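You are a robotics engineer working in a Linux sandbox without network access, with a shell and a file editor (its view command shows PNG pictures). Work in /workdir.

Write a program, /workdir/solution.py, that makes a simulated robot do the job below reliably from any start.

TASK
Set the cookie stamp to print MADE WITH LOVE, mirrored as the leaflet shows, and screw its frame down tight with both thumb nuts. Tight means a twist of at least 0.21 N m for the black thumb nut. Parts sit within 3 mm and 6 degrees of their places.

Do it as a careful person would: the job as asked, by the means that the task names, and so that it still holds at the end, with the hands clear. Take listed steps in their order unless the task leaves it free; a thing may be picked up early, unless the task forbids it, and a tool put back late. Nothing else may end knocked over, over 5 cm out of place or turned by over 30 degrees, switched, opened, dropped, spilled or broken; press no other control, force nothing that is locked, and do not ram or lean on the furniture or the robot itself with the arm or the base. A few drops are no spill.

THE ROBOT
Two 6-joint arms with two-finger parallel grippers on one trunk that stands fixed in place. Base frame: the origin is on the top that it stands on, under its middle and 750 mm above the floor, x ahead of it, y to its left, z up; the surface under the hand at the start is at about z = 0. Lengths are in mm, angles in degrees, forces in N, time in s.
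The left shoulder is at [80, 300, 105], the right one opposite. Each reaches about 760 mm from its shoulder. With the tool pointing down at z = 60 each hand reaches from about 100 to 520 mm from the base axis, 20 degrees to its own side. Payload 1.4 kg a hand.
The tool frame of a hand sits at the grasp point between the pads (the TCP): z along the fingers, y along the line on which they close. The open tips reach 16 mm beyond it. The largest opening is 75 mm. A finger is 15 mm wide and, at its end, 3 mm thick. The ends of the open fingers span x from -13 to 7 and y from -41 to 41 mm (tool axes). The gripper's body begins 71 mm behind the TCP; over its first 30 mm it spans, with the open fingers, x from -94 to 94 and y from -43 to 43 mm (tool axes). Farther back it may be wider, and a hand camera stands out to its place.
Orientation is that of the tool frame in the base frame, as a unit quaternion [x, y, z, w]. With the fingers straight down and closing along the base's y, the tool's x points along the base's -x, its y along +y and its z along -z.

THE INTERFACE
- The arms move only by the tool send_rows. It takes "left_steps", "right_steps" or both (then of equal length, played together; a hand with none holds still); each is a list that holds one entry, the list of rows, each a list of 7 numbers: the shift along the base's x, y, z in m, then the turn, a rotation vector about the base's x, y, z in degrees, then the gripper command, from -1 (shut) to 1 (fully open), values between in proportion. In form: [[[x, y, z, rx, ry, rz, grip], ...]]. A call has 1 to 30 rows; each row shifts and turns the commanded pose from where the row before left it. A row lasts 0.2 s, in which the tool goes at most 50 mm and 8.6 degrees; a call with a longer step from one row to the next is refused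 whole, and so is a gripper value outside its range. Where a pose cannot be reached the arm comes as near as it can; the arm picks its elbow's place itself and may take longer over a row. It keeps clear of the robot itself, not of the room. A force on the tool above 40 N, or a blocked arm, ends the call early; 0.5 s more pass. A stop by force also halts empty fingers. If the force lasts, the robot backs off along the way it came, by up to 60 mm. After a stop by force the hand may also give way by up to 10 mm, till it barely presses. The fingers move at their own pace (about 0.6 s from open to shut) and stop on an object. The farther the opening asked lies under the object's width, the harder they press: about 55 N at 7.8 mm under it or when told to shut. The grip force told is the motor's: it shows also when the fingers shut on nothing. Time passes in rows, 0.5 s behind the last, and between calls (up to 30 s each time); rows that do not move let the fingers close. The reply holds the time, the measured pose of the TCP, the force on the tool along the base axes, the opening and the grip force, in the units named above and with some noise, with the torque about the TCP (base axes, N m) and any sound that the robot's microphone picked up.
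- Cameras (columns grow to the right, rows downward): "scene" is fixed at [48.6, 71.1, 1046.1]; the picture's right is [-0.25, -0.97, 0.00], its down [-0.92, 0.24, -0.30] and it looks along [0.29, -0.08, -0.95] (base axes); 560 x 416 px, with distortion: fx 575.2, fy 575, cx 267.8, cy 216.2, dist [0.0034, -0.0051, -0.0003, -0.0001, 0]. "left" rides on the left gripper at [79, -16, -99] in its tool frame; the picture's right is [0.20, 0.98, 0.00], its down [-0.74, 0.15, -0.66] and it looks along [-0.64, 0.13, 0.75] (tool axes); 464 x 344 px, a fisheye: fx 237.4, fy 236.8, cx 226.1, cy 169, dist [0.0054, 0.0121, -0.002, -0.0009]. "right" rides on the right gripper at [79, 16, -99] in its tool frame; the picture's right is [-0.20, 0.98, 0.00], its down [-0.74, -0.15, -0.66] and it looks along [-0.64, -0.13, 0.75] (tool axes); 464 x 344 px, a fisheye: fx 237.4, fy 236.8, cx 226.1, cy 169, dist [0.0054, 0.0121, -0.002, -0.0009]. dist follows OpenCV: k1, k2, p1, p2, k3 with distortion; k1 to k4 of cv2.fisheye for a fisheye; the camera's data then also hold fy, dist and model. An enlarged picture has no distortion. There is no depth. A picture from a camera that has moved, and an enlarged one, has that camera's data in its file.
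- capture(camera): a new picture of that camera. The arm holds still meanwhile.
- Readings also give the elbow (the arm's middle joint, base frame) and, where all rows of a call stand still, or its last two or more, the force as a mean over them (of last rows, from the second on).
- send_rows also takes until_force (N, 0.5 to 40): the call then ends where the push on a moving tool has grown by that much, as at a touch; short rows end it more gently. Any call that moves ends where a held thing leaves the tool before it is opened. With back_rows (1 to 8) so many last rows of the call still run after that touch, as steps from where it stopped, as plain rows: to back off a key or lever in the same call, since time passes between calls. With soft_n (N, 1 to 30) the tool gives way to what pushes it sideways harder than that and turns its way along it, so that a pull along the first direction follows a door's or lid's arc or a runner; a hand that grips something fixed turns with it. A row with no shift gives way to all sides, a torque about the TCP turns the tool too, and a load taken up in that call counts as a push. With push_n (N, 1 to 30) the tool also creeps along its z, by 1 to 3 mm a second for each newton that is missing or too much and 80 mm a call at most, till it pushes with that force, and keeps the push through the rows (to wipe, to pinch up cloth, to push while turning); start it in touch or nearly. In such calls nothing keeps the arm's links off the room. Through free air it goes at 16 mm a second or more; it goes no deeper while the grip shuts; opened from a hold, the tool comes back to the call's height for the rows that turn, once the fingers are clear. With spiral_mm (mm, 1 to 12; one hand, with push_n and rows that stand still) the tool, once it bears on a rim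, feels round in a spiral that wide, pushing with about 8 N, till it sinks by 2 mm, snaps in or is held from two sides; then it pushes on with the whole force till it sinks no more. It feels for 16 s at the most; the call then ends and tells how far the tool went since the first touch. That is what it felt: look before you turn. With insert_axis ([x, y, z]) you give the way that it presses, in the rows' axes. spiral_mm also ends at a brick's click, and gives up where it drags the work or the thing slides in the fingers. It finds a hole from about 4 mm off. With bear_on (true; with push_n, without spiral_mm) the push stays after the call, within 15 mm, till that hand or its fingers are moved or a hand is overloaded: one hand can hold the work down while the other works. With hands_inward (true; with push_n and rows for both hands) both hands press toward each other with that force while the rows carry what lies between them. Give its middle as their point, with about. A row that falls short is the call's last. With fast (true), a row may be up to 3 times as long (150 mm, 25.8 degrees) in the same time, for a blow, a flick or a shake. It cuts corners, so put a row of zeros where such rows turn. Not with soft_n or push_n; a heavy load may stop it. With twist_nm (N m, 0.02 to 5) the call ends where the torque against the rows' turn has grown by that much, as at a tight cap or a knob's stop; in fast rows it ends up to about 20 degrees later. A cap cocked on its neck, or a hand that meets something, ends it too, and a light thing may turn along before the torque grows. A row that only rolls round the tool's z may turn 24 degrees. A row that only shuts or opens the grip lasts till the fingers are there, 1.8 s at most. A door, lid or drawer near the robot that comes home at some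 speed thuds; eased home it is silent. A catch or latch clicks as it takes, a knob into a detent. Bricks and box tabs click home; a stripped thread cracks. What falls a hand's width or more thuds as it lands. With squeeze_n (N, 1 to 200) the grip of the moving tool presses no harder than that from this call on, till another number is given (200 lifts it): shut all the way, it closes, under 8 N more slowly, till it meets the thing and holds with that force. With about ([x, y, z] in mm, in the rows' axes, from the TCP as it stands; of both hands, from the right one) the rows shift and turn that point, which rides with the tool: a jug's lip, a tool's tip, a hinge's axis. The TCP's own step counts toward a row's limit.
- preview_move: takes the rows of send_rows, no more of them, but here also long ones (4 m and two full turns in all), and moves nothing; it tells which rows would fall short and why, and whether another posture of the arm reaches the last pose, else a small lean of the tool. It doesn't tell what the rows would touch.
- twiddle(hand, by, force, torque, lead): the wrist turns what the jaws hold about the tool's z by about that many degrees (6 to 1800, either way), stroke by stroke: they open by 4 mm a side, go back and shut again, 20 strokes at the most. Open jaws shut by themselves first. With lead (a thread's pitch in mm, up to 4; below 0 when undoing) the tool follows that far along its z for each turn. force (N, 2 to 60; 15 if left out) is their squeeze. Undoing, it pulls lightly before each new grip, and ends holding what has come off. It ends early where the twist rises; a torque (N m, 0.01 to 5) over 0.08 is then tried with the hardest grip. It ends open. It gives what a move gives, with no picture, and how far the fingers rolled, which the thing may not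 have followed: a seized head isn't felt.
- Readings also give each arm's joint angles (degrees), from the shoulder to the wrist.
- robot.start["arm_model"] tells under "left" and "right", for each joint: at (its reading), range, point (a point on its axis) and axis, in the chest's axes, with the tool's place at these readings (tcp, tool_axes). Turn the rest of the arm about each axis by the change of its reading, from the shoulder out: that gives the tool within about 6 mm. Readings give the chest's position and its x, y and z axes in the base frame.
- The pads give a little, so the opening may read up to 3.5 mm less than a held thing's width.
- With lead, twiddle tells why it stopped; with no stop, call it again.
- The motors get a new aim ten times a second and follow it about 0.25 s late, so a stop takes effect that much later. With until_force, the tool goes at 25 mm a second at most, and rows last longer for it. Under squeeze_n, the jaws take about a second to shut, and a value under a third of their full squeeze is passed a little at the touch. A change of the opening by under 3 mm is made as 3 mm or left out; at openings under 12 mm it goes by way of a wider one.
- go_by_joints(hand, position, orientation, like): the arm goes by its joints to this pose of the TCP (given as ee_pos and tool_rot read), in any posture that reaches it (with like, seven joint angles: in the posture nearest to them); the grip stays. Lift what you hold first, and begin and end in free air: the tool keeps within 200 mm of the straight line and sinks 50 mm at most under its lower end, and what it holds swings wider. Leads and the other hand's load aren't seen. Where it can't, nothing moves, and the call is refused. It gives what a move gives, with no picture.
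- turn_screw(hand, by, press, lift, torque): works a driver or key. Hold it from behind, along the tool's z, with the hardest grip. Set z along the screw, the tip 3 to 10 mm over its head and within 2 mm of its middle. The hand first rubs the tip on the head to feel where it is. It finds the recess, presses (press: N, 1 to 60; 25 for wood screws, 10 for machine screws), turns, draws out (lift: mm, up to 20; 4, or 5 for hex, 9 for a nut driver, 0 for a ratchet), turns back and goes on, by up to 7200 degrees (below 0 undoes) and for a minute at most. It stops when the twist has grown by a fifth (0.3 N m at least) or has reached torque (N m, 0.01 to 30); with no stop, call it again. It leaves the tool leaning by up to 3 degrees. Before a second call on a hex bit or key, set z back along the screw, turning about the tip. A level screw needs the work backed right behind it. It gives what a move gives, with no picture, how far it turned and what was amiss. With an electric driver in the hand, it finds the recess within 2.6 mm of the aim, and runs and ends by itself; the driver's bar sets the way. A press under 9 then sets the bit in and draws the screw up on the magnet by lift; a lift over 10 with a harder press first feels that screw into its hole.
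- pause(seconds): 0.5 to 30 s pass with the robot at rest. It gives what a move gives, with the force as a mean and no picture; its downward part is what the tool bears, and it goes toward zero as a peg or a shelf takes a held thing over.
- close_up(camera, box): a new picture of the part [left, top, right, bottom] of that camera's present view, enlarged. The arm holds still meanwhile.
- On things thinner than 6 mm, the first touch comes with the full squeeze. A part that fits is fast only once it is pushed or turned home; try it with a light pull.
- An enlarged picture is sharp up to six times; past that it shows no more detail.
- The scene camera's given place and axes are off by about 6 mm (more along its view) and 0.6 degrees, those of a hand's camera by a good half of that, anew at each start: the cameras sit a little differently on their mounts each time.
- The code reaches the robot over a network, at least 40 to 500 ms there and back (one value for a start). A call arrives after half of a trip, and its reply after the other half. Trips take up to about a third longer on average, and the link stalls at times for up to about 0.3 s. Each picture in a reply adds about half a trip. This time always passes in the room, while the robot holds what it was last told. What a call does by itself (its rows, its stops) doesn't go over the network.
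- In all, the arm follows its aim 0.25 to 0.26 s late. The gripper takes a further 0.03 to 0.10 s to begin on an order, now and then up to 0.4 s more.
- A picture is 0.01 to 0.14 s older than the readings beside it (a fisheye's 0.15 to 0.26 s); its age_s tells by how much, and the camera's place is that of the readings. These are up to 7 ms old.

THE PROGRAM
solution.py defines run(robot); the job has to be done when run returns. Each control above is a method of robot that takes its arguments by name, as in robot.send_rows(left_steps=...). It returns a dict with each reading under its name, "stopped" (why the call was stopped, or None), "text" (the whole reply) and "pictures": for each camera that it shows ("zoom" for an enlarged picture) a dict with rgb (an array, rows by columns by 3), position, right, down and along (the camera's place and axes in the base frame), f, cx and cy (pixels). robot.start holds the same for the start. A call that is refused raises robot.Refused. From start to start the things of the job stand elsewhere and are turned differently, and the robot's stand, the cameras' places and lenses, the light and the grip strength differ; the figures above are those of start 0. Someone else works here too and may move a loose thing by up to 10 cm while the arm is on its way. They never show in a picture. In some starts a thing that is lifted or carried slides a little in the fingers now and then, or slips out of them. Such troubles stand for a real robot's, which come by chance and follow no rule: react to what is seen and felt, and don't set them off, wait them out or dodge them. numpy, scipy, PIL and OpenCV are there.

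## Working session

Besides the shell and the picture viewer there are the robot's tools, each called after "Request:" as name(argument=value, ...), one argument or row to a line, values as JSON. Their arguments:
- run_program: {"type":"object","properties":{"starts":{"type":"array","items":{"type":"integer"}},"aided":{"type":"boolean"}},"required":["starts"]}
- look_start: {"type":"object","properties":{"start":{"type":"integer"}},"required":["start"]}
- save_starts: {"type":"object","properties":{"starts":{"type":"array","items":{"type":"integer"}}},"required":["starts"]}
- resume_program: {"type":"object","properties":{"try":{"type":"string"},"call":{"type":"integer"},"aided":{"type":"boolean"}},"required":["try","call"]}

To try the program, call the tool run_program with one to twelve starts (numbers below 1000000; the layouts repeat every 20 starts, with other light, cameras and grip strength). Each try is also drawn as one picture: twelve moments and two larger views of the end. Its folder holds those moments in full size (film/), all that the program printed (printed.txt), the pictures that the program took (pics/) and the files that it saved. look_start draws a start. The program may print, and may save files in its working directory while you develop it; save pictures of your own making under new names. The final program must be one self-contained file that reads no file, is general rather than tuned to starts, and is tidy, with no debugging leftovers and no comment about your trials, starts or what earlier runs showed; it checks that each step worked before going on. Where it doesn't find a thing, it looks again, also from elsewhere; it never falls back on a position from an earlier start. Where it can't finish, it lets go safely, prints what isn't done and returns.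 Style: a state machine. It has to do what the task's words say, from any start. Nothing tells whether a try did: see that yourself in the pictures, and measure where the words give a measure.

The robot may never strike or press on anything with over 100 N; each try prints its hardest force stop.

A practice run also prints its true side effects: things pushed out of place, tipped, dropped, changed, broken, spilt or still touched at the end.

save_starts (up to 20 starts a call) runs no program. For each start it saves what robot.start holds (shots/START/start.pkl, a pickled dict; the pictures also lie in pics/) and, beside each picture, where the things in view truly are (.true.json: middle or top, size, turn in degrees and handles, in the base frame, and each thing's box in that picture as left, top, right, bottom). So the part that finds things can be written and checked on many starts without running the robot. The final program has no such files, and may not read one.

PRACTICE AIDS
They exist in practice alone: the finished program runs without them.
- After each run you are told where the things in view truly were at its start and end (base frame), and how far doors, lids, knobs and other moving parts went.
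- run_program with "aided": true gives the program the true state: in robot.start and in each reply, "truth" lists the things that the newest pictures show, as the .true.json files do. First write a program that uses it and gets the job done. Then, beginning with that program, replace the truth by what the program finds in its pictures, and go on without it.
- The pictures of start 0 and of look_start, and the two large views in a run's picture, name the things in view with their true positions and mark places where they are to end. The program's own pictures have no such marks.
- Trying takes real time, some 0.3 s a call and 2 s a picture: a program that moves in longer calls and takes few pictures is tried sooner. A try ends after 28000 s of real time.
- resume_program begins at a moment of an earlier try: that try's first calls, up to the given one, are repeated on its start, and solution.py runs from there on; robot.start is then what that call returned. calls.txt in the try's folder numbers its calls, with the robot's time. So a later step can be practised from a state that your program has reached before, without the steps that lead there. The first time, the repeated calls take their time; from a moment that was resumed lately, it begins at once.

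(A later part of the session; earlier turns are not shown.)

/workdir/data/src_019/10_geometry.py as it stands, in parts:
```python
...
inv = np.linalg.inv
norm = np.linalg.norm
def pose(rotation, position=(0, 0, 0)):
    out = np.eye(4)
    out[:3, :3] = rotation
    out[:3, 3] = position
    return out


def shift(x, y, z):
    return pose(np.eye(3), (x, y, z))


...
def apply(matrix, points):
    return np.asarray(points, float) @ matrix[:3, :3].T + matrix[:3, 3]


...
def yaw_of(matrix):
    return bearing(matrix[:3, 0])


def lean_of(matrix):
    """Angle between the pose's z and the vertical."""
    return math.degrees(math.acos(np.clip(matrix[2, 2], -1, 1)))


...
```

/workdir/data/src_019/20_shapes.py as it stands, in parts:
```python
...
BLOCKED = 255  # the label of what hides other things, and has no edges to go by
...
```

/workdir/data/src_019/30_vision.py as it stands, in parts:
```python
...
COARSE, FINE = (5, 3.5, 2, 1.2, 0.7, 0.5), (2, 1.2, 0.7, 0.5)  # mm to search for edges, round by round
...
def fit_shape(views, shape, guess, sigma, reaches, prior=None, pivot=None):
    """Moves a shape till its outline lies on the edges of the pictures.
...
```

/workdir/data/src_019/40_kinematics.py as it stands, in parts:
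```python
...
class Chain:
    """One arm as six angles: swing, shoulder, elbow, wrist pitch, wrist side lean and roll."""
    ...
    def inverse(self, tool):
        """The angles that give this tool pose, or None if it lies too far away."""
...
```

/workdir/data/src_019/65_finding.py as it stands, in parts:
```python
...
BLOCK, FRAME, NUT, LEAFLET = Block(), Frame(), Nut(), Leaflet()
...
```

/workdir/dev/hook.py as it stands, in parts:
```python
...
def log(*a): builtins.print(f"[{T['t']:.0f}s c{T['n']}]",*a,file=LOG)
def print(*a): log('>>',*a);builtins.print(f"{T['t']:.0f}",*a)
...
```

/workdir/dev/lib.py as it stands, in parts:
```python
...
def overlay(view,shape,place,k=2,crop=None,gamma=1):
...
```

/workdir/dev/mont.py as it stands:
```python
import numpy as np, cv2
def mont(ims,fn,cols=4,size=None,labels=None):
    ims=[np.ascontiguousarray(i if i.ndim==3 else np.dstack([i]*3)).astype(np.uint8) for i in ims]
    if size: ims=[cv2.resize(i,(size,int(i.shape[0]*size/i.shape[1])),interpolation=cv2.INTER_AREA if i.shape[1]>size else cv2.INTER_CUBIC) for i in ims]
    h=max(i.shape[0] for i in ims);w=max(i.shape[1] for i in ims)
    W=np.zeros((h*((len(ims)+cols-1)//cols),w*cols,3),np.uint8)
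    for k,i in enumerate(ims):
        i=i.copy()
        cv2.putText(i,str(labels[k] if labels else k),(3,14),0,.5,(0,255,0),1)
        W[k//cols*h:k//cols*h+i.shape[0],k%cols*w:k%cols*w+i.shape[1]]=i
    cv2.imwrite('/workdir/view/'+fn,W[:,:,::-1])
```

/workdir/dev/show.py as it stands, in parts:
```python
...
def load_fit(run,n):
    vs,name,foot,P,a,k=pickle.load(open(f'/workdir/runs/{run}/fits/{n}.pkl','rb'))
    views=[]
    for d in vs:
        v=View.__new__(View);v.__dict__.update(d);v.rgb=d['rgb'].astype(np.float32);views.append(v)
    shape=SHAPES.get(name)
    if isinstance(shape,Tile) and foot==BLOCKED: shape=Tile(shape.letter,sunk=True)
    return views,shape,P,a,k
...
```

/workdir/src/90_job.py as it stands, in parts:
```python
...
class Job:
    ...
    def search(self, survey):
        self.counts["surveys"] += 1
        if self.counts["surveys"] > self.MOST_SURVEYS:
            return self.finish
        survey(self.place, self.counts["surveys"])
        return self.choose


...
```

```bash
cd /workdir && python dev/show.py a.png 021_start69:182,186,189 021_start78:205,206,207 021_start77:239,241; sed -n 20,94p src/20_shapes.py; sed -n '/^class View/,/^def fit_shape/p' src/30_vision.py
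```

```text
def prism(polygon, *heights):
    return np.vstack([np.c_[polygon, np.full(len(polygon), float(z))] for z in heights])


def rims(half_x, half_y, half_width, *heights):
    """Four walls along the sides of a rectangle."""
    return [prism(wall, *heights) for side in (-1, 1)
            for wall in (rectangle(half_width, half_y + half_width, side * half_x, 0),
                         rectangle(half_x + half_width, half_width, 0, side * half_y))]


@dataclass(eq=False)
class Grasp:
    tool: np.ndarray  # in the axes of the thing
    width: float
    exact: bool  # fit for setting the thing into its place


def pinch(point, yaw, tilt, depth, forward=0.0):
    """A tool pose that closes along y turned by yaw, with the fingertips so deep past the point."""
    return shift(*point) @ spin(yaw) @ turn(0, tilt, 0) @ DOWN @ shift(forward, 0, depth - Fingers.TIP)


class Slab:
    """Something flat that lies on the table, with the origin in the middle of its underside."""

    spacing = 3.0

    def __init__(self, name, outline, height, tint, solids):
        self.name, self.outline, self.height, self.solids = name, outline, height, solids
        self.edges, self.floor = {(1, 0): tint}, solids[0][:, 2].max()

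    def parts(self, eye):
        return [(prism(self.outline, 0, self.height), 1)]


TRAY = Slab("tray", rectangle(135, 87.5), 6.0, DARK, [prism(rectangle(135, 87.5), 0, 4), *rims(132, 84.5, 3, 0, 9)])
BOARD = Slab("board", rectangle(115, 100), 10.0, WOOD, [prism(rectangle(115, 100), 0, 10)])


class Leaflet:
    """Origin in the middle of its lower edge, z up the sheet, x through it."""

    name = "leaflet"
    LEAN, HALF_WIDTH, LENGTH = 30.5, 211.0, 304.0
    solids = [prism(rectangle(40, HALF_WIDTH, 40, 0), 0, LENGTH)]
    edges = {(1, 0): None}
    spacing = 4.0

    def parts(self, eye):
        return [(prism(rectangle(0, self.HALF_WIDTH), 0, self.LENGTH), 1)]


class Block:
    """Origin in the middle of its top, x along the rows."""

    name = "block"
    HEIGHT, POCKET_DEPTH, STUD_HEIGHT, STUD_X = 28.0, 9.0, 16.0, 92.0
    OUTLINE = rectangle(110, 62.5)
    POCKETS = [(21.5 * (column - 1.5), 34.0 * (1 - row)) for row in range(3) for column in range(4)]
    FIGURE = [rectangle(9.5, 9.5, x, y) for x, y in POCKETS] + [OUTLINE]
    edges = {(3, 2): NOT_WOOD, (2, 0): WOOD, (2, 1): None, (4, 2): NOT_WOOD, (1, 0): WOOD}
    spacing = 2.0

    def __init__(self, load=()):
        studs = [np.vstack([prism(circle(3, x), 0, self.STUD_HEIGHT - 1), prism(circle(2, x), self.STUD_HEIGHT)])
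                 for x in (-self.STUD_X, self.STUD_X)]
        self.solids, self.load = [prism(self.OUTLINE, -self.HEIGHT, 0), *studs], load

    def parts(self, eye):
        return ([(self.solids[0], 1), (prism(self.OUTLINE, 0), 2)]
                + [(prism(pocket, 0), 3) for pocket in self.FIGURE[:-1]] + [(stud, 4) for stud in self.solids[1:]]
                + [(hull, BLOCKED) for hull in self.load])
class View:
    """A picture with the pose of its camera and the things known to stand in the way."""

    def __init__(self, picture, camera, blockers=()):
        self.rgb = cv2.GaussianBlur(picture["rgb"].astype(np.float32), (0, 0), 0.7)
        self.camera = camera
        self.focal = np.array([picture["f"], picture.get("fy", picture["f"])], float)
        self.middle = np.array([picture["cx"], picture["cy"]], float)
        self.fisheye = np.array(picture["dist"][:4], float) if picture.get("model") == "fisheye" else None
        self.size = np.array(self.rgb.shape[1::-1])
        self.blockers = list(blockers)

    @property
    def eye(self):
        return self.camera[:3, 3]

    def project(self, points):
        local = (np.asarray(points, float) - self.eye) @ self.camera[:3, :3]
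        if self.fisheye is None:
            return local[..., :2] / np.maximum(local[..., 2:], 5.0) * self.focal + self.middle
        off_axis = norm(local[..., :2], axis=-1, keepdims=True) + 1e-9
        angle = np.minimum(np.arctan2(off_axis, local[..., 2:]), 1.5)
        angle = angle * np.polyval(np.r_[self.fisheye[::-1], 1], angle ** 2)
        return local[..., :2] / off_axis * angle * self.focal + self.middle

    def ray(self, pixel):
        flat = (np.asarray(pixel, float) - self.middle) / self.focal
        if self.fisheye is not None:
            flat = cv2.fisheye.undistortPoints(flat.reshape(1, 1, 2), np.eye(3), self.fisheye).ravel()
        return self.camera[:3, :3] @ np.r_[flat, 1] / norm(np.r_[flat, 1])

    def on_level(self, pixel, height):
        """Where the ray through a pixel meets the level plane at that height."""
        ray = self.ray(pixel)
        return self.eye + ray * (height - self.eye[2]) / min(ray[2], -1e-3)

    def scale(self, point):
        """Pixels for each mm at that point."""
        steps = self.project(point + np.vstack([np.zeros(3), self.camera[:3, :2].T]))
        return norm(steps[1:] - steps[0], axis=1).mean()

    def contains(self, pixels, border=0):
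        return np.all((pixels >= border) & (pixels <= self.size - 1 - border), axis=-1)

    def sample(self, image, pixels):
        pixels = pixels.astype(np.float32)
        return cv2.remap(image, pixels[..., 0], pixels[..., 1], cv2.INTER_LINEAR, borderMode=cv2.BORDER_REPLICATE)

    def masked(self, hulls):
        other = copy.copy(self)
        other.blockers = self.blockers + hulls
        return other

    def blocked(self, grow=1.0):
        """Mask of the pixels that the blockers hide, widened by so many mm."""
        mask = np.zeros(self.rgb.shape[:2], np.uint8)
        for points in self.blockers:
            hull = cv2.convexHull(np.round(self.project(points)).astype(np.int32))
            cv2.fillConvexPoly(mask, hull, 1)
            width = 2 * grow * self.focal[0] / norm(points.mean(axis=0) - self.eye)
            cv2.polylines(mask, [hull], True, 1, int(max(1, round(width))))
        return mask > 0

    def from_above(self, image, centre, half, step):
        """The image laid onto the level plane through centre, and where it is known."""
        ticks = np.arange(-half, half + step / 2, step)
        x, y = np.meshgrid(ticks, ticks)
        pixels = self.project(centre + np.stack([x, y, 0 * x], axis=-1))
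        clear = self.sample((~self.blocked(3.0) & (self.rgb.sum(axis=2) > 6)).astype(np.float32), pixels)
        return self.sample(image, pixels), self.contains(pixels, 2) & (clear > 0.99)

    def tint(self, weights):
        return self.rgb @ np.array(weights, np.float32)

    def share(self, weights):
        """A tint as a share of the brightness."""
        return self.tint(weights) / (self.rgb.sum(axis=2) + 20)


@dataclass
class Fit:
    pose: np.ndarray
    support: float  # share of the visible outline that lies on edges of the picture
    count: int  # points of the outline that were visible


def disc(radius):
    return cv2.getStructuringElement(cv2.MORPH_ELLIPSE, (2 * radius + 1, 2 * radius + 1))


def paint(view, parts, place):
    """Label picture of convex parts, later ones over earlier ones, and each part's outline."""
    labels = np.zeros(view.rgb.shape[:2], np.uint8)
    outlines = []
    for points, label in parts:
        pixels = np.clip(view.project(apply(place, points)), -5000, 5000)
        order = cv2.convexHull(pixels.astype(np.float32), returnPoints=False).ravel()
        cv2.fillConvexPoly(labels, np.round(pixels[order] * 16).astype(np.int32), label, shift=4)
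        outlines.append((points[order], label))
    return labels, outlines


def outline_points(view, parts, place, edges, hidden, spacing):
    """Points on the visible borders between labels, their outward normals and their kind."""
    labels, outlines = paint(view, parts, place)
    labels[hidden] = BLOCKED
    first = np.vstack([corners for corners, _ in outlines])
    second = np.vstack([np.roll(corners, -1, axis=0) for corners, _ in outlines])
    owner = np.concatenate([[label] * len(corners) for corners, label in outlines])
    ends = np.r_[0, np.cumsum(norm(second - first, axis=1))]
    marks = np.arange(spacing / 2, ends[-1], spacing)
    side = np.searchsorted(ends, marks) - 1
    along = (second - first)[side] / np.diff(ends)[side, None]
    points = first[side] + along * (marks - ends[side])[:, None]
    pixels = view.project(apply(place, points))
    tangents = view.project(apply(place, points + 0.1 * along)) - pixels
    normals = tangents[:, ::-1] * [1, -1] / (norm(tangents, axis=1, keepdims=True) + 1e-9)

    def label_at(offset):
        u, v = np.clip(np.round(pixels + offset * normals), 0, view.size - 1).astype(int).T
        return labels[v, u].astype(int)

    inner, outer, beyond = label_at(-1.5), label_at(1.8), label_at(3.0)
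    kind = np.full(len(points), -1)
    for index, (inside, outside) in enumerate(edges):
        kind[(owner[side] == inside) & (inner == inside) & (outer == outside) & (beyond == outside)] = index
    keep = (kind >= 0) & view.contains(pixels, 4)
    return points[keep], normals[keep], kind[keep]


def find_edges(view, pixels, normals, kind, edges, reach):
    """Offset in pixels of the best edge along each normal, and how clear that edge is."""
    step = max(0.5, reach / 16)
    offsets = np.arange(-math.ceil(reach / step) - 3, math.ceil(reach / step) + 4) * step
    across = pixels[:, None] + offsets[None, :, None] * normals[:, None]
    sideways = (normals[:, ::-1] * [1, -1])[:, None]
    colours = sum(view.sample(view.rgb, across + k * sideways) for k in (-1.5, 0, 1.5)) / 3
    fall = (colours[:, :-2] - colours[:, 2:]) / (2 * step)
    slope = norm(fall, axis=2) / 1.5
    for index, tint in enumerate(edges.values()):
        if tint is not None:
            slope[kind == index] = np.maximum(fall[kind == index] @ np.array(tint, np.float32), 0)
    offsets = offsets[1:-1]
    peaks = (slope[:, 1:-1] >= slope[:, :-2]) & (slope[:, 1:-1] >= slope[:, 2:])
    merit = np.sqrt(slope[:, 1:-1]) * peaks * np.exp(-0.5 * (offsets[1:-1] / reach) ** 2)
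    best = merit.argmax(axis=1) + 1
    rows = np.arange(len(best))
    near = np.abs(offsets - offsets[best, None]) <= max(2.0, 2 * step)
    mass = np.maximum(slope - 0.6 * slope[rows, best, None], 0) * near + 1e-9
    clarity = np.clip((slope[rows, best] - 1.2) / 3.0, 0, 1) * (merit[rows, best - 1] > 0)
    return (mass @ offsets) / mass.sum(axis=1), clarity


def fit_shape(views, shape, guess, sigma, reaches, prior=None, pivot=None):
```

View /workdir/view/a.png

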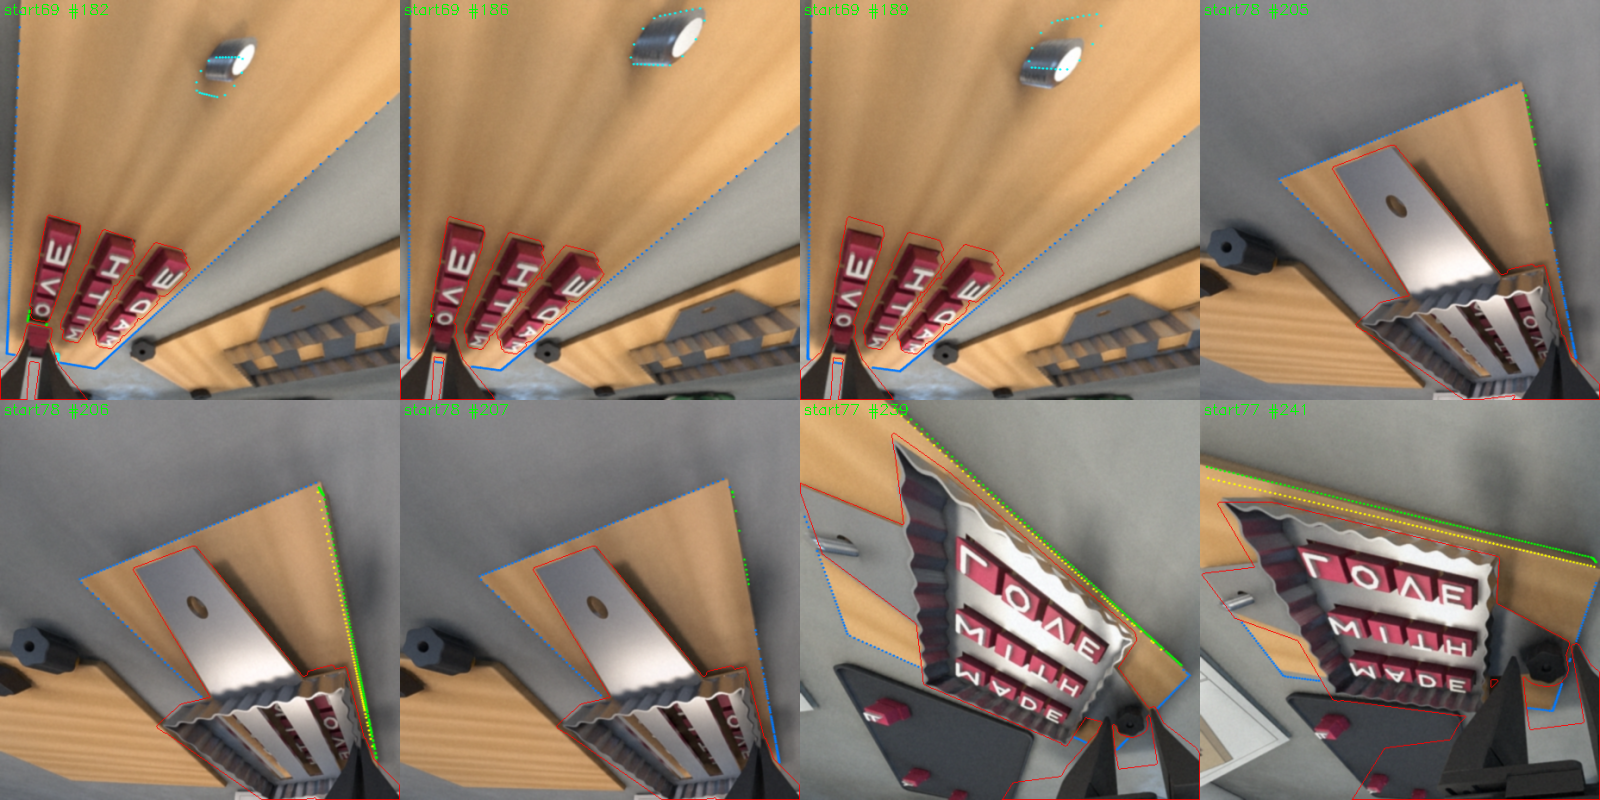

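```bash
cd /workdir && cat > /tmp/t2.py <<'E'
import sys; sys.path.insert(0,'/workdir/dev')
from show import *
for run,ns in (('021_start69',range(182,190)),('021_start66',(185,186,187,188,190,191,192,193)),('021_start78',range(203,210)),('021_start77',(239,241))):
  for n in ns:
    views,shape,P,a,k=load_fit(run,n);v=views[0];level=k['prior']
    fs=[fit_shape([v],BLOCK,level@shift(x,0,0),[4,4,2,.5,.5,2],COARSE,prior=level) for x in (0,-3,3,-6,6)]
    b=max(fs,key=lambda f:f.support)
    print(run[-2:],n,'eye',apply(inv(P),v.eye).round(),'was',P[:3,3].round(1),'best',b.pose[:3,3].round(1),'%.1f %.1f'%(yaw_of(b.pose),lean_of(b.pose)),[round(f.support,2) for f in fs],b.count)
E
python /tmp/t2.py
```

```text
69 182 eye [-86. -46. 115.] was [297.6 -58.8  27.6] best [299.9 -57.7  28.1] -154.3 0.2 [0.95, 1.0, 0.77, 1.0, 1.0] 279
69 183 eye [-83. -47. 102.] was [298.  -59.2  27.7] best [300.3 -58.2  28.2] -154.3 0.1 [0.93, 1.0, 0.8, 0.85, 1.0] 264
69 184 eye [-81. -50.  96.] was [298.7 -59.   28. ] best [298.7 -59.   28. ] -154.5 0.2 [0.99, 0.94, 0.93, 0.99, 0.99] 248
69 185 eye [-82. -49. 100.] was [298.9 -58.8  27.9] best [298.9 -58.8  27.9] -154.4 0.2 [1.0, 0.92, 0.93, 1.0, 0.81] 251
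69 186 eye [-81. -48.  98.] was [299.7 -58.1  28.1] best [299.7 -58.1  28.1] -154.2 0.2 [0.99, 0.94, 0.99, 0.91, 0.99] 251
69 187 eye [-80. -49. 101.] was [300.3 -58.3  28.5] best [298.5 -59.1  28.1] -154.5 0.4 [0.92, 1.0, 1.0, 1.0, 1.0] 254
69 188 eye [-82. -49. 101.] was [300.7 -58.   28.1] best [298.5 -58.9  27.6] -154.5 0.2 [0.93, 0.93, 0.93, 0.92, 1.0] 257
69 189 eye [-81. -49.  99.] was [301.  -57.8  28.3] best [298.8 -58.8  27.8] -154.4 0.2 [0.93, 0.93, 1.0, 1.0, 1.0] 253
66 185 eye [-112.  -19.   92.] was [423.8 -53.7  28.8] best [423.8 -53.7  28.8] -98.9 0.2 [0.88, 0.83, 0.65, 0.75, 0.62] 404
66 186 eye [-111.  -19.   78.] was [424.6 -52.9  28.9] best [424.6 -52.9  28.9] -98.7 0.1 [0.88, 0.88, 0.63, 0.76, 0.6] 394
66 187 eye [-113.  -21.   78.] was [424.6 -53.3  28.7] best [424.6 -53.3  28.7] -98.9 0.2 [0.9, 0.78, 0.67, 0.77, 0.63] 403
66 188 eye [-113.  -19.   81.] was [424.1 -53.2  28.5] best [424.1 -53.2  28.5] -98.6 0.0 [0.9, 0.75, 0.67, 0.77, 0.62] 399
66 190 eye [-113.  -19.   97.] was [424.5 -53.   28.9] best [424.5 -53.   28.9] -98.6 0.2 [0.89, 0.82, 0.65, 0.74, 0.6] 422
66 191 eye [-113.  -20.   84.] was [425.  -52.7  28.6] best [425.  -52.8  28.6] -98.6 0.0 [0.91, 0.73, 0.66, 0.77, 0.62] 404
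66 192 eye [-114.  -19.   81.] was [423.8 -52.7  28.9] best [424.4 -49.5  28.9] -98.9 0.2 [0.74, 0.76, 0.73, 0.74, 0.63] 367
66 193 eye [-114.  -18.   95.] was [424.2 -53.6  28.7] best [424.1 -53.6  28.7] -98.8 0.1 [0.88, 0.75, 0.78, 0.73, 0.62] 420
78 203 eye [ 91. -66. 139.] was [352.3 -51.9  27.5] best [352.6 -51.6  29.3] -167.5 0.1 [0.93, 1.0, 0.99, 0.63, 1.0] 156
78 204 eye [ 92. -66. 123.] was [351.8 -51.9  27.6] best [351.9 -51.8  28.1] -167.5 0.9 [0.91, 0.72, 0.9, 0.93, 0.92] 154
78 205 eye [ 91. -67. 125.] was [352.2 -52.2  27.3] best [352.4 -52.1  28.4] -167.4 0.8 [0.75, 0.84, 0.8, 0.84, 0.48] 161
78 206 eye [ 93. -73. 124.] was [352.4 -54.3  26.5] best [352.4 -54.3  26.4] -167.5 0.5 [0.74, 0.75, 0.75, 0.52, 0.53] 258
78 207 eye [ 92. -66. 122.] was [351.2 -50.7  29. ] best [351.2 -50.7  29. ] -167.6 0.1 [1.0, 0.71, 1.0, 1.0, 0.66] 185
78 208 eye [ 93. -68. 124.] was [352.9 -52.1  28.3] best [352.7 -52.3  27. ] -167.3 1.9 [0.99, 0.86, 0.88, 0.81, 0.87] 163
78 209 eye [ 91. -68. 122.] was [351.8 -51.6  27.7] best [351.6 -51.7  26.7] -167.5 1.9 [0.82, 0.99, 0.85, 0.59, 0.83] 156
77 239 eye [-38. -71. 131.] was [327.6  39.1  29.7] best [327.7  39.   29.7] -2.4 1.0 [0.95, 0.95, 0.96, 0.95, 0.95] 251
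77 241 eye [-73. -86. 131.] was [326.   38.7  29.5] best [326.   38.7  29.5] -1.4 0.4 [0.49, 0.47, 0.48, 0.48, 0.48] 296
```

```bash
cd /workdir && cat > /tmp/t3.py <<'E'
import sys; sys.path.insert(0,'/workdir/dev')
from show import *
ims=[]
for run,n in (('021_start66',188),('021_start77',241)):
    views,shape,P,a,k=load_fit(run,n);v=views[0]
    ims.append(overlay(v,BLOCK,P,k=2))
mont(ims,'a.png',cols=2,size=900)
E
python /tmp/t3.py
```

```text
(no output)
```

View /workdir/view/a.png

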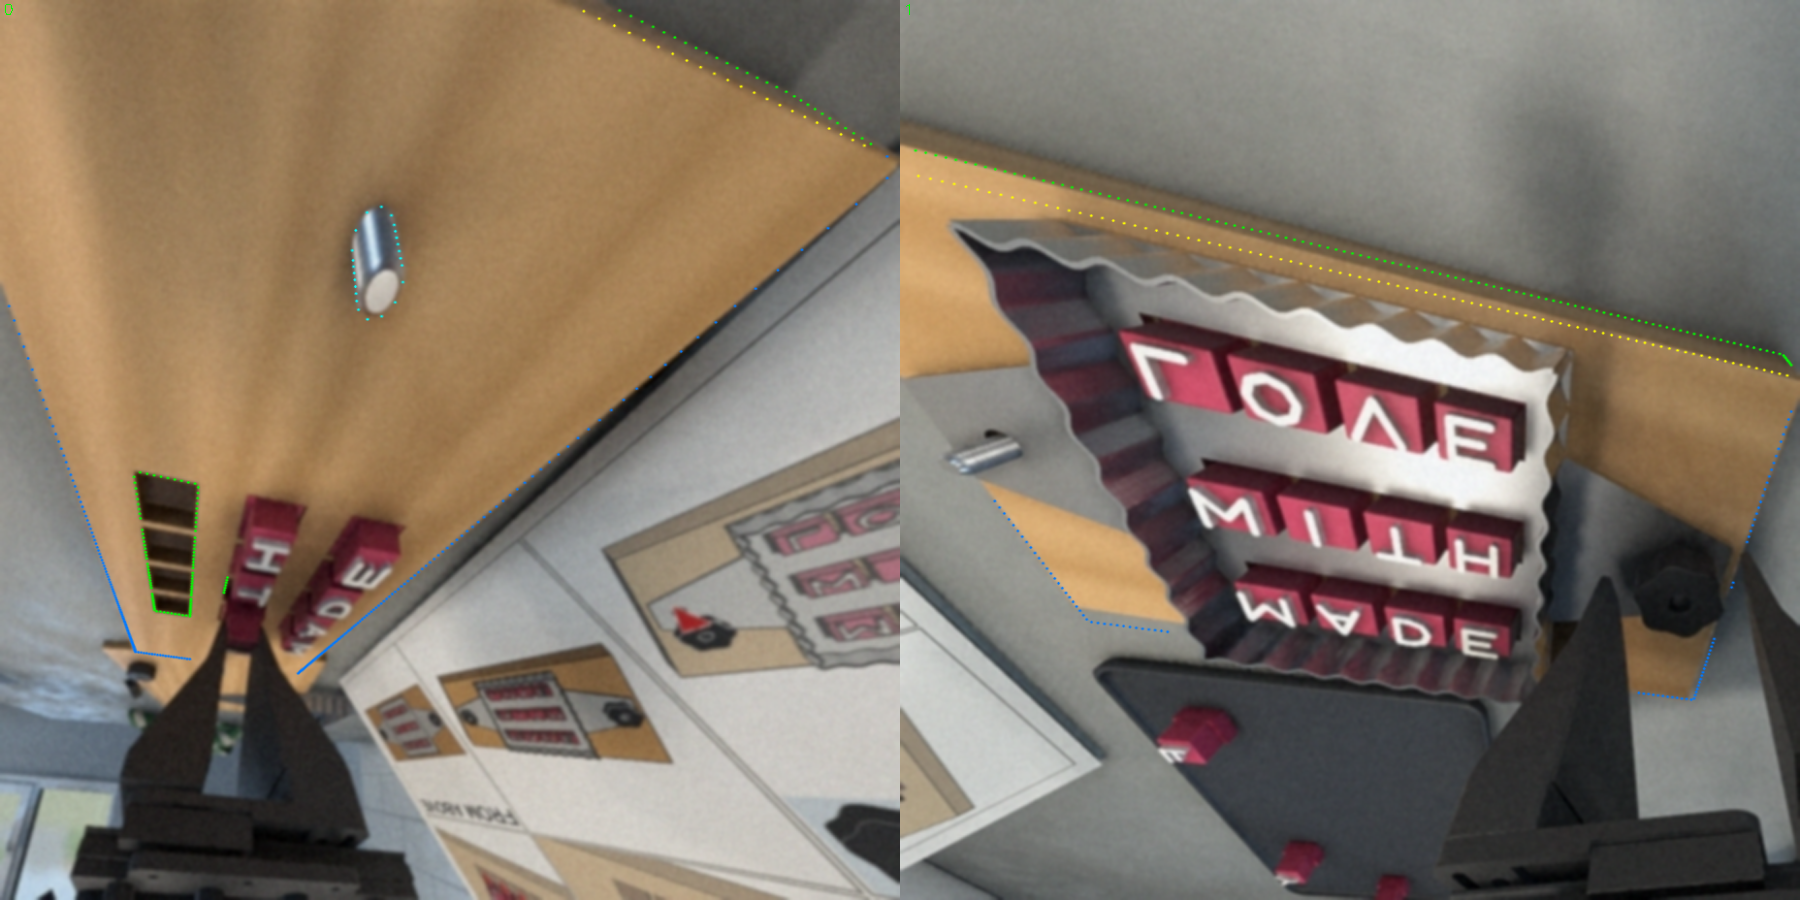

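```bash
cd /workdir && grep -E "^\[(4[89]|5[0-4])[0-9]s" runs/021_start66/log.txt | grep -v "fit#" | cut -c1-260 | head -40; cat src/75_planning.py; cat src/40_kinematics.py
```

```text
[496s c227]     settle right [-1.1 -0.4 -2.9  0.3 -0.2  0.2] F [1.1 2.3 0. ]
[500s c230]     settle right [-0.3 -2.2  1.1  0.2 -0.3  0.5] F [-0.7  0.3  0.5]
[504s c231]     settle right [-1.1 -0.  -0.2  0.2 -0.   0.2] F [ 0.  -0.2 -0.1]
[506s c232]     grip (0, 25) 13.2 tool [188.8 -15.7  32.2] F [-0.5 -0.7 -0.5]
[508s c234]       refit moved [ 1.8  0.  -0.8  0.1  0.2 -0.1]
[508s c234]     held vs grasp [-0.7  0.   1.1 -0.1  0.3  0.1]
[518s c236]     settle right [ 0.8 -1.4  1.4  0.1 -0.3 -2.4] F [-0.8 -1.  -1.3]
[518s c237]       refit moved [ 0.  -0.  -0.2 -0.  -0.   0. ]
[518s c237]     held vs grasp [-0.7  0.   1.3 -0.1  0.2  0. ]
[522s c239]     settle right [-1.  -1.   0.4  0.1 -0.4 -2.1] F [1.9 0.3 0.5]
[523s c241]   call send_rows None ['right hand out of reach, approached as far as the arm can: row 3 (row 3: joint 6 at its end (1 is at the shoulder); short by 4.0 mm and 1.0 degrees)']
[523s c241]     settle right [-0.2 -0.9 -7.1  0.3 -0.3 -2.2] F [ 0.4 -0.3 -2.5]
[525s c243]   call send_rows None ['right hand out of reach, approached as far as the arm can: row 2 (row 2: joint 6 at its end (1 is at the shoulder); short by 7.0 mm and 3.0 degrees)']
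[525s c243]     settle right [  0.    1.2 -17.7  -0.4   0.1  -2.1] F [ 0.4  0.  -2.6]
[526s c245]   call send_rows None ['right hand out of reach, approached as far as the arm can: row 2 (row 2: joint 6 at its end (1 is at the shoulder); short by 4.0 mm and 2.0 degrees)']
[526s c245]     settle right [ -0.2   1.  -18.   -0.5   0.2  -2. ] F [ 2.4  0.5 -1. ]
[527s c247]   call send_rows None ['right hand out of reach, approached as far as the arm can: row 2 (row 2: joint 6 at its end (1 is at the shoulder); short by 5.0 mm and 2.0 degrees)']
[527s c247]     settle right [ -0.6   0.9 -17.9  -0.3   0.1  -2. ] F [-1.2 -0.9 -0.1]
[529s c249]   call send_rows None ['right hand out of reach, approached as far as the arm can: row 2 (row 2: joint 6 at its end (1 is at the shoulder); short by 4.0 mm and 2.0 degrees)']
[529s c249]     settle right [ -1.    0.4 -17.3  -0.1  -0.1  -2. ] F [-1.2 -0.8  0.4]
[530s c251]   call send_rows None ['right hand out of reach, approached as far as the arm can: row 2 (row 2: joint 6 at its end (1 is at the shoulder); short by 5.0 mm and 2.0 degrees)']
[530s c251]     settle right [-1.6 -0.5 -6.9  1.1 -0.8 -2. ] F [-3.1 -1.6 -0.9]
[530s c252] >> Setback: the tile M could not be lined up.
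[532s c253]     grip (0, 25) 13.2 tool [453.2 -90.3  68.9] F [-3.6 -1.9  0.6]
[535s c255] overviews # 92
[537s c256]   call send_rows None ['right hand out of reach, approached as far as the arm can: row 7 (row 7: joint 6 at its end (1 is at the shoulder); short by 11.0 mm and 4.0 degrees)']
[538s c257]   call send_rows None ['right hand out of reach, approached as far as the arm can: row 2 (row 2: joint 6 at its end (1 is at the shoulder); short by 6.0 mm and 2.0 degrees)']
[538s c257]     settle right [ -0.7  -7.9 -17.2   0.8  -0.6  -2.8] F [-1.9 -1.7  0. ]
[538s c258]       refit moved [ 0.1  0.   0.1  0.  -0.3 -0. ]
[538s c258]     held vs grasp [-0.9  0.   1.2 -0.1 -0.1  0. ]
[540s c260]   call send_rows None ['right hand out of reach, approached as far as the arm can: row 3 (row 3: joint 6 at its end (1 is at the shoulder); short by 7.0 mm and 1.0 degrees)']
[540s c260]     settle right [ -2.4  -2.5 -31.    0.9  -1.3  -2.1] F [2.6 0.6 1.2]
[542s c262]   call send_rows None ['right hand out of reach, approached as far as the arm can: row 3 (row 3: joint 6 at its end (1 is at the shoulder); short by 8.0 mm and 1.0 degrees)']
[542s c262]     settle right [ -1.   -3.  -38.4   1.1  -0.8  -2.1] F [3.6 1.4 2. ]
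[543s c264]   call send_rows None ['right hand out of reach, approached as far as the arm can: row 4 (row 4: joint 6 at its end (1 is at the shoulder); short by 8.0 mm and 1.0 degrees)']
[543s c264]     settle right [ -3.4  -1.  -46.5   1.   -0.8  -1.7] F [4.1 1.7 0.9]
[544s c266]   call send_rows None ['right hand out of reach, approached as far as the arm can: row 1 (row 1: joint 4, 6 at its end (1 is at the shoulder); short by 12.0 mm and 0.0 degrees)']
[544s c266]     settle right [ -2.6   0.7 -64.6   0.2  -0.   -1.5] F [ 0.4  0.3 -0.2]
[546s c268]   call send_rows None ['right hand out of reach, approached as far as the arm can: row 1 (row 1: joint 4, 6 at its end (1 is at the shoulder); short by 25.0 mm and 1.0 degrees)']
[546s c268]     settle right [ -4.1  -2.3 -64.8   0.9  -0.4  -1.6] F [ 2.   1.1 -1.2]


# ----------------------------------------------------------------------------------------------
# Choosing how to take a thing: straight to its place, or by way of a free spot on the table
# ----------------------------------------------------------------------------------------------

NEVER = math.inf
JAW_ROOM = 4.5  # mm on each side of a thing as the open fingers come down


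def opening_for(grasp):
    return max(13, round(grasp.width + 2 * JAW_ROOM))


def release_lean(axes, held, most_lean=25):
    """The turn by which a held thing still leans when it is let go so as to tip into these axes.

    The hand can't tilt far above the table. None where the thing would not tip the right way.
    """
    tool = axes @ inv(held)
    tilt = math.degrees(math.atan2(tool[2, 0], -tool[2, 2]))
    lean = np.clip(tilt, -42, 36) - tilt
    return tool[:3, 1] * lean if abs(tool[2, 1]) < 0.25 and abs(lean) < most_lean else None


class Planner:
    """Weighs the ways to bring a thing to one of some target poses. Costs are lower where it is easier."""

    def __init__(self, place, thing, targets):
        self.place, self.thing, self.targets = place, thing, targets
        self.start, self.obstacles = place.grounded(thing), place.obstacles(thing)
        self.grasps = thing.shape.grasps
        self.insertion, self.onward, self.righting = map(cache, (self.insertion, self.onward, self.righting))

    def hand_cost(self, arm, tool, grasp, least_room=1.2):
        if tool[2, 2] > -0.7 or abs(tool[2, 1]) > 0.45:
            return NEVER
        angles = arm.angles_for(tool, least_room - 0.5)
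        if angles is None:
            return NEVER
        fingers, body = hand_points(opening_for(grasp))
        room = min(self.obstacles.clearance(apply(tool, fingers)), self.obstacles.clearance(apply(tool, body)) - 8)
        if room > least_room:
            room = min(room, self.obstacles.clearance(apply(tool, hand_points(round(grasp.width))[0])))
        if room <= least_room:
            return NEVER
        stretched = max(0.0, 12 - arm.chain.margin(angles)) + 2 * max(0.0, 38 - angles[2])
        askew = 0.2 * lean_of(tool @ DOWN) + 30 * abs(tool[2, 1])
        return 30 / room + 0.5 * stretched + askew + 5 * self.place.tried[arm, grasp]

    def insertion_at(self, arm, grasp, held):
        """Cost and target for setting the thing into its place when it is held like this."""
        choices = [(self.hand_cost(arm, target @ inv(held), grasp), target) for target in self.targets if grasp.exact]
        return min(choices, key=lambda choice: choice[0], default=(NEVER, None))

    def insertion(self, arm, grasp):
        return self.insertion_at(arm, grasp, inv(grasp.tool))[0]

    def direct(self, start):
        """Cost, arm and grasp for taking the thing from that pose straight to its place."""
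        choices = [(self.insertion(arm, grasp) + self.hand_cost(arm, start @ grasp.tool, grasp), arm, grasp)
                   for arm in self.place.arms for grasp in self.grasps if self.insertion(arm, grasp) < NEVER]
        return min(choices, key=lambda choice: choice[0], default=(NEVER, None, None))

    @cached_property
    def spots(self):
        """Some free spots on the table that both arms reach."""
        radius = np.ptp(np.vstack(self.thing.shape.solids), axis=0).max() / 2
        ring = np.vstack([prism(circle(share * radius + 18 * share), 3) for share in (0.3, 1)])
        others = Obstacles([(thing.pose, solid) for thing in self.place.things if thing is not self.thing
                            for solid in thing.shape.solids])
        grid = sorted((np.array([x, y, 0.0]) for x in range(165, 330, 25) for y in range(-260, 261, 40)),
                      key=lambda spot: norm(spot[:2] - (200, 0)))
        return list(itertools.islice((spot for spot in grid if others.clearance(spot + ring) > 8), 4))

    def lying(self, rest, spot, yaw):
        return resting(self.thing.shape, spin(yaw) @ self.thing.shape.RESTS[rest], self.spots[spot])

    def righting(self, rest):
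        """The grasps with which the thing can be turned from this way of lying toward upright."""
        rests = self.thing.shape.RESTS
        return [grasp for grasp in self.grasps for axes in rests
                if axes[2, 2] > rests[rest][2, 2] + 0.5 and release_lean(axes, inv(grasp.tool)) is not None]

    def onward(self, rest, spot, yaw):
        """What it will cost to go on once the thing is put down like this."""
        start = self.lying(rest, spot, yaw)
        if rest == 0:
            return min(self.direct(start)[0], 200) if self.targets else 0
        picks = [self.hand_cost(arm, start @ grasp.tool, grasp) for arm in self.place.arms for grasp in self.righting(rest)]
        return 300 * round(1 - start[2, 2]) + min([200, *picks])

    def put_down(self, arm, grasp, held, most_lean=25):
        """Cost, tool pose and the thing's pose afterward, for the best way to put it on a free spot."""
        best = (NEVER, None, None)
        for rest, axes in enumerate(self.thing.shape.RESTS):
            lean = release_lean(axes, held, most_lean)
            if lean is None or best[0] < 300:
                continue
            for spot, yaw in itertools.product(range(len(self.spots)), range(0, 360, 30)):
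                tool = resting(self.thing.shape, spin(yaw) @ turn(*lean) @ axes, self.spots[spot]) @ inv(held)
                cost = self.hand_cost(arm, tool, grasp) + norm(lean) + spot
                if cost < best[0] and cost + self.onward(rest, spot, yaw) < best[0]:
                    best = (cost + self.onward(rest, spot, yaw), tool, self.lying(rest, spot, yaw))
        return best

    def pick(self):
        """Cost, arm and grasp to begin with."""
        best = self.direct(self.start)
        if best[0] > 45:
            picks = sorted(((self.hand_cost(arm, self.start @ grasp.tool, grasp), arm, grasp)
                            for arm in self.place.arms for grasp in self.grasps), key=lambda choice: choice[0])
            for cost, arm, grasp in picks:
                if cost + 40 < best[0]:
                    total = cost + 20 + self.put_down(arm, grasp, inv(grasp.tool))[0]
                    best = min(best, (total, arm, grasp), key=lambda choice: choice[0])
        return best
# ----------------------------------------------------------------------------------------------
# Arm kinematics
# ----------------------------------------------------------------------------------------------


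class Chain:
    """One arm as six angles: swing, shoulder, elbow, wrist pitch, wrist side lean and roll."""

    def __init__(self, start, side):
        model = start["arm_model"][side]
        chest = pose(np.array(start["chest axes"]).T, start["chest position"])
        used = [i for i, axis in enumerate(model["axis"]) if any(axis)]
        points = apply(chest, np.array(model["point"])[used])
        axes = np.array(model["axis"])[used] @ chest[:3, :3].T
        tool_axes = Rotation.from_matrix(np.array(model["tool_axes"]).T).as_matrix()
        self.start_tool = chest @ pose(tool_axes, model["tcp"])
        centre = points[5] + axes[5] * ((points[4] - points[5]) @ axes[5])
        self.foot = points[0][:2]
        self.shoulder = (norm(points[1][:2] - self.foot), points[1][2])
        self.links = (norm(points[2] - points[1]), norm(points[3] - points[2]), norm(centre - points[3]))
        self.wrist = apply(inv(self.start_tool), centre)
        here = self.inverse(self.start_tool)
        ahead, left, up = heading(here[0]), heading(here[0] + 90), np.array([0, 0, 1])
        signs = np.sign(np.sum(axes * [up, left, left, left, ahead, -self.start_tool[:3, 2]], axis=1))
        travel = np.array(model["range"])[used] - np.array(model["at"])[used, None]
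        self.low, self.high = np.sort(here[:, None] + signs[:, None] * travel, axis=1).T

    def forward(self, q):
        pitches = np.radians(np.cumsum(q[1:4]))
        out = self.shoulder[0] + np.cos(pitches) @ self.links
        height = self.shoulder[1] - np.sin(pitches) @ self.links
        hand = turn(0, sum(q[1:4]) - 90, 0) @ turn(q[4], 0, 0) @ spin(q[5]) @ DOWN
        return shift(*self.foot, 0) @ spin(q[0]) @ shift(out, 0, height) @ hand @ shift(*-self.wrist)

    def inverse(self, tool):
        """The angles that give this tool pose, or None if it lies too far away."""
        centre = apply(tool, self.wrist)
        dx, dy = centre[:2] - self.foot
        swing = math.atan2(dy, dx)
        c, s = math.cos(swing), math.sin(swing)
        local = np.array([[c, s, 0], [-s, c, 0], [0, 0, 1]]) @ tool[:3, :3]
        pitch = math.atan2(-local[2, 2], local[0, 2])
        side = math.asin(max(-1.0, min(1.0, local[1, 2])))
        ahead = np.array([math.sin(pitch), 0, math.cos(pitch)])
        roll = math.atan2(-ahead @ local[:, 1], -ahead @ local[:, 0])
        upper, fore, hand = self.links
        out = math.hypot(dx, dy) - self.shoulder[0] - hand * math.cos(pitch)
        down = self.shoulder[1] - centre[2] - hand * math.sin(pitch)
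        bend = (out * out + down * down - upper * upper - fore * fore) / (2 * upper * fore)
        if abs(bend) >= 1:
            return None
        elbow = math.acos(bend)
        shoulder = math.atan2(down, out) - math.atan2(fore * math.sin(elbow), upper + fore * bend)
        return np.degrees([swing, shoulder, elbow, pitch - shoulder - elbow, side, roll])

    def margin(self, q):
        """Degrees left to the nearest joint limit."""
        return min((q - self.low).min(), (self.high - q).min())
```

```bash
cd /workdir && grep offsets runs/021_start66/log.txt; cat > /tmp/t4.py <<'E'
import sys; sys.path.insert(0,'/workdir/dev')
from lib import *
import glob
def trace(run):
    f=open(f'/workdir/runs/{run}/trace.pkl','rb');out=[]
    while True:
        try: out.append(pickle.load(f))
        except Exception: return out
T=trace('021_start66');st=T[0][2];ch=Chain(st,'right');print(ch.low,ch.high,st['arm_model']['right']['range'])
for n,k,r in T:
    if n=='send_rows' and 515<r['time']<531:
        q=ch.inverse(pose(Rotation.from_quat(r['right_tool_rot']).as_matrix(),r['right_ee_pos']));print(round(r['time']),q,r['right_joint angles'],r['right_ft_torque'])
# extremes of all runs
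for run in sorted(glob.glob('/workdir/runs/021_*'))+sorted(glob.glob('/workdir/runs/018_*')):
    T=trace(run.split('/')[-1]);st=T[0][2];print(run[-11:],'oor',sum('out of reach' in r.get('text','') for n,k,r in T),Counter(r['text'].split('out of reach')[1].split(': ')[2][:18] for n,k,r in T if 'out of reach' in r.get('text','')))
E
python /tmp/t4.py
```

```text
[105s c47] left offsets [-0.   0.7 -0.3 -0.2  0.4 -4.6] [-0.9 -0.3 -4.5] [-2.3 -1.4 -0.5  0.  -0.2 -0. ]
[105s c47] right offsets [ 0.3  0.   0.5 -0.9 -1.4 -6.4] [-0.8  0.7 -3.1] [-5.  -0.4 -2.5  0.  -0.1 -0.1]
[-147.99 -178.02  -11.73  -74.25  -88.   -118.  ] [173.01  27.98 161.27 101.75  88.   118.  ] [[-148.0, 173.0], [-88.0, 118.0], [0.0, 0.0], [2.0, 175.0], [-88.0, 88.0], [2.0, 178.0], [-118.0, 118.0]]
518 [  23.35  -54.29   54.35   91.05    0.92 -113.34] [23.3, 35.6, 0.0, 68.4, 77.1, 89.1, 113.3] [0.05, 0.0, 0.13]
522 [  23.1   -55.13   59.54   85.68    1.45 -113.43] [23.1, 34.9, 0.0, 73.2, 72.0, 88.6, 113.4] [0.04, -0.02, 0.2]
523 [  23.08  -55.13   57.87   87.34    1.45 -113.4 ] [23.1, 34.9, 0.0, 71.7, 73.5, 88.6, 113.4] [0.0, -0.05, 0.28]
525 [  22.93  -55.68   56.18   88.77    1.28 -113.43] [22.9, 34.2, 0.0, 70.2, 74.8, 88.7, 113.4] [0.06, -0.02, 0.24]
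526 [  22.96  -55.77   56.36   88.69    1.28 -113.45] [22.9, 34.2, 0.0, 70.2, 74.9, 88.7, 113.4] [0.03, 0.0, 0.26]
527 [  22.92  -55.75   56.4    88.67    1.38 -113.41] [22.9, 34.2, 0.0, 70.2, 74.9, 88.7, 113.4] [0.01, -0.02, 0.26]
529 [  22.92  -55.53   56.24   88.96    1.36 -113.41] [22.9, 34.4, 0.0, 70.2, 75.1, 88.7, 113.4] [0.05, -0.03, 0.28]
530 [  22.98  -54.11   56.32   88.97    1.38 -113.29] [23.0, 35.9, 0.0, 70.1, 75.2, 88.7, 113.4] [0.06, 0.0, 0.26]
021_start60 oor 0 Counter()
021_start61 oor 0 Counter()
021_start62 oor 0 Counter()
021_start63 oor 0 Counter()
021_start65 oor 0 Counter()
021_start66 oor 16 Counter({'joint 6 at its end': 11, 'joint 4, 6 at its ': 5})
021_start67 oor 0 Counter()
021_start69 oor 2 Counter({'joint 4 at its end': 2})
021_start73 oor 0 Counter()
021_start74 oor 0 Counter()
021_start77 oor 0 Counter()
021_start78 oor 1 Counter({'joint 4 at its end': 1})
018_start10 oor 0 Counter()
018_start11 oor 0 Counter()
018_start13 oor 0 Counter()
018_start14 oor 0 Counter()
018_start15 oor 0 Counter()
018_start16 oor 0 Counter()
018_start19 oor 0 Counter()
018_start26 oor 0 Counter()
018_start28 oor 2 Counter({'the arm would meet': 2})
018_start32 oor 0 Counter()
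018_start38 oor 0 Counter()
/018_start4 oor 0 Counter()
```

```bash
cd /workdir && cat > /tmp/t5.py <<'E'
import sys; sys.path.insert(0,'/workdir/dev')
from show import *
import re,glob
for run in sorted(glob.glob('/workdir/runs/021_*')):
    L=open(run+'/log.txt').read().split('\n');name=run.split('/')[-1];A=[];B=[]
    for i,l in enumerate(L):
        if 'refit moved' in l and 'tile' in L[i-1]:
            n=int(re.search(r'fit#(\d+)',L[i-1]).group(1))
            views,shape,P,a,k=load_fit(name,n)
            if shape.foot_label!=BLOCKED: continue
            seat=a[0];v=views[0];f=fit_shape([v],shape,seat,[2,2,.03,.1,.1,2],COARSE)
            s=v.eye-apply(seat,[0,0,21]);h=s[:2]/norm(s[:2]);d=(f.pose-seat)[:2,3]
            (A if '>>' in L[i+1] else B).append((d@h*s[2]/norm(s[:2]),d@[-h[1],h[0]],f.support))
    A,B=np.array(A),np.array(B)
    print(name[-2:],'after set_in: dz',A[:,0].round(1),'side %.1f'%A[:,1].std(),'min sup %.2f'%A[:,2].min())
E
python /tmp/t5.py
```

```text
60 after set_in: dz [ 0.   0.5  0.5 -0.1  0.6  0.6 -0.   0.6  0.6  0.4  0.5 -0.6] side 0.2 min sup 0.76
61 after set_in: dz [ 0.2  0.7  0.6 -0.1 -0.1  0.6  0.6  0.6  0.7  0.  -0.3  0.8] side 0.3 min sup 0.89
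62 after set_in: dz [1.3 0.1 0.3 0.2 0.6 0.4 1.1 0.9 0.8 0.3 0.4 0.3] side 0.4 min sup 0.81
63 after set_in: dz [ 0.4 -0.2 -0.4 -0.5 -0.2  0.2 -0.  -0.1  0.7  0.5  0.4  1. ] side 0.2 min sup 0.78
65 after set_in: dz [ 1.1 -0.   0.6 -0.2  0.8 -0.  -0.2  0.9  0.6  0.4  0.5  0.3] side 0.2 min sup 0.87
66 after set_in: dz [-1.9 -0.1  0.6  0.8  1.3  1.   1.9  1.1] side 0.2 min sup 0.65
67 after set_in: dz [ 0.7  0.2  0.   0.   0.9  0.2 -0.1  0.6  0.5  0.4  0.8  1.3] side 0.3 min sup 0.82
69 after set_in: dz [ 0.9  0.5  0.5 -0.   0.5  0.7 -0.   0.1  0.6  0.4  0.5  0.1] side 0.2 min sup 0.89
73 after set_in: dz [ 1.   0.7  0.7  0.7 -0.   1.1  0.7  0.5 -0.2  0.1  1.1  0.2] side 0.3 min sup 0.73
74 after set_in: dz [ 0.7  0.5  0.4 -0.9  0.8  0.5  0.1  0.5  0.2  0.5  0.  -0.1] side 0.2 min sup 0.80
77 after set_in: dz [-0.1  0.6  0.8  0.7  0.5  0.7  1.   0.5  0.4  0.  -0.9  0.2] side 0.2 min sup 0.81
78 after set_in: dz [-0.6  0.8  0.6 -0.   0.4  0.2  0.6  0.8  0.5  1.1 -0.  -0.2] side 0.3 min sup 0.79
```

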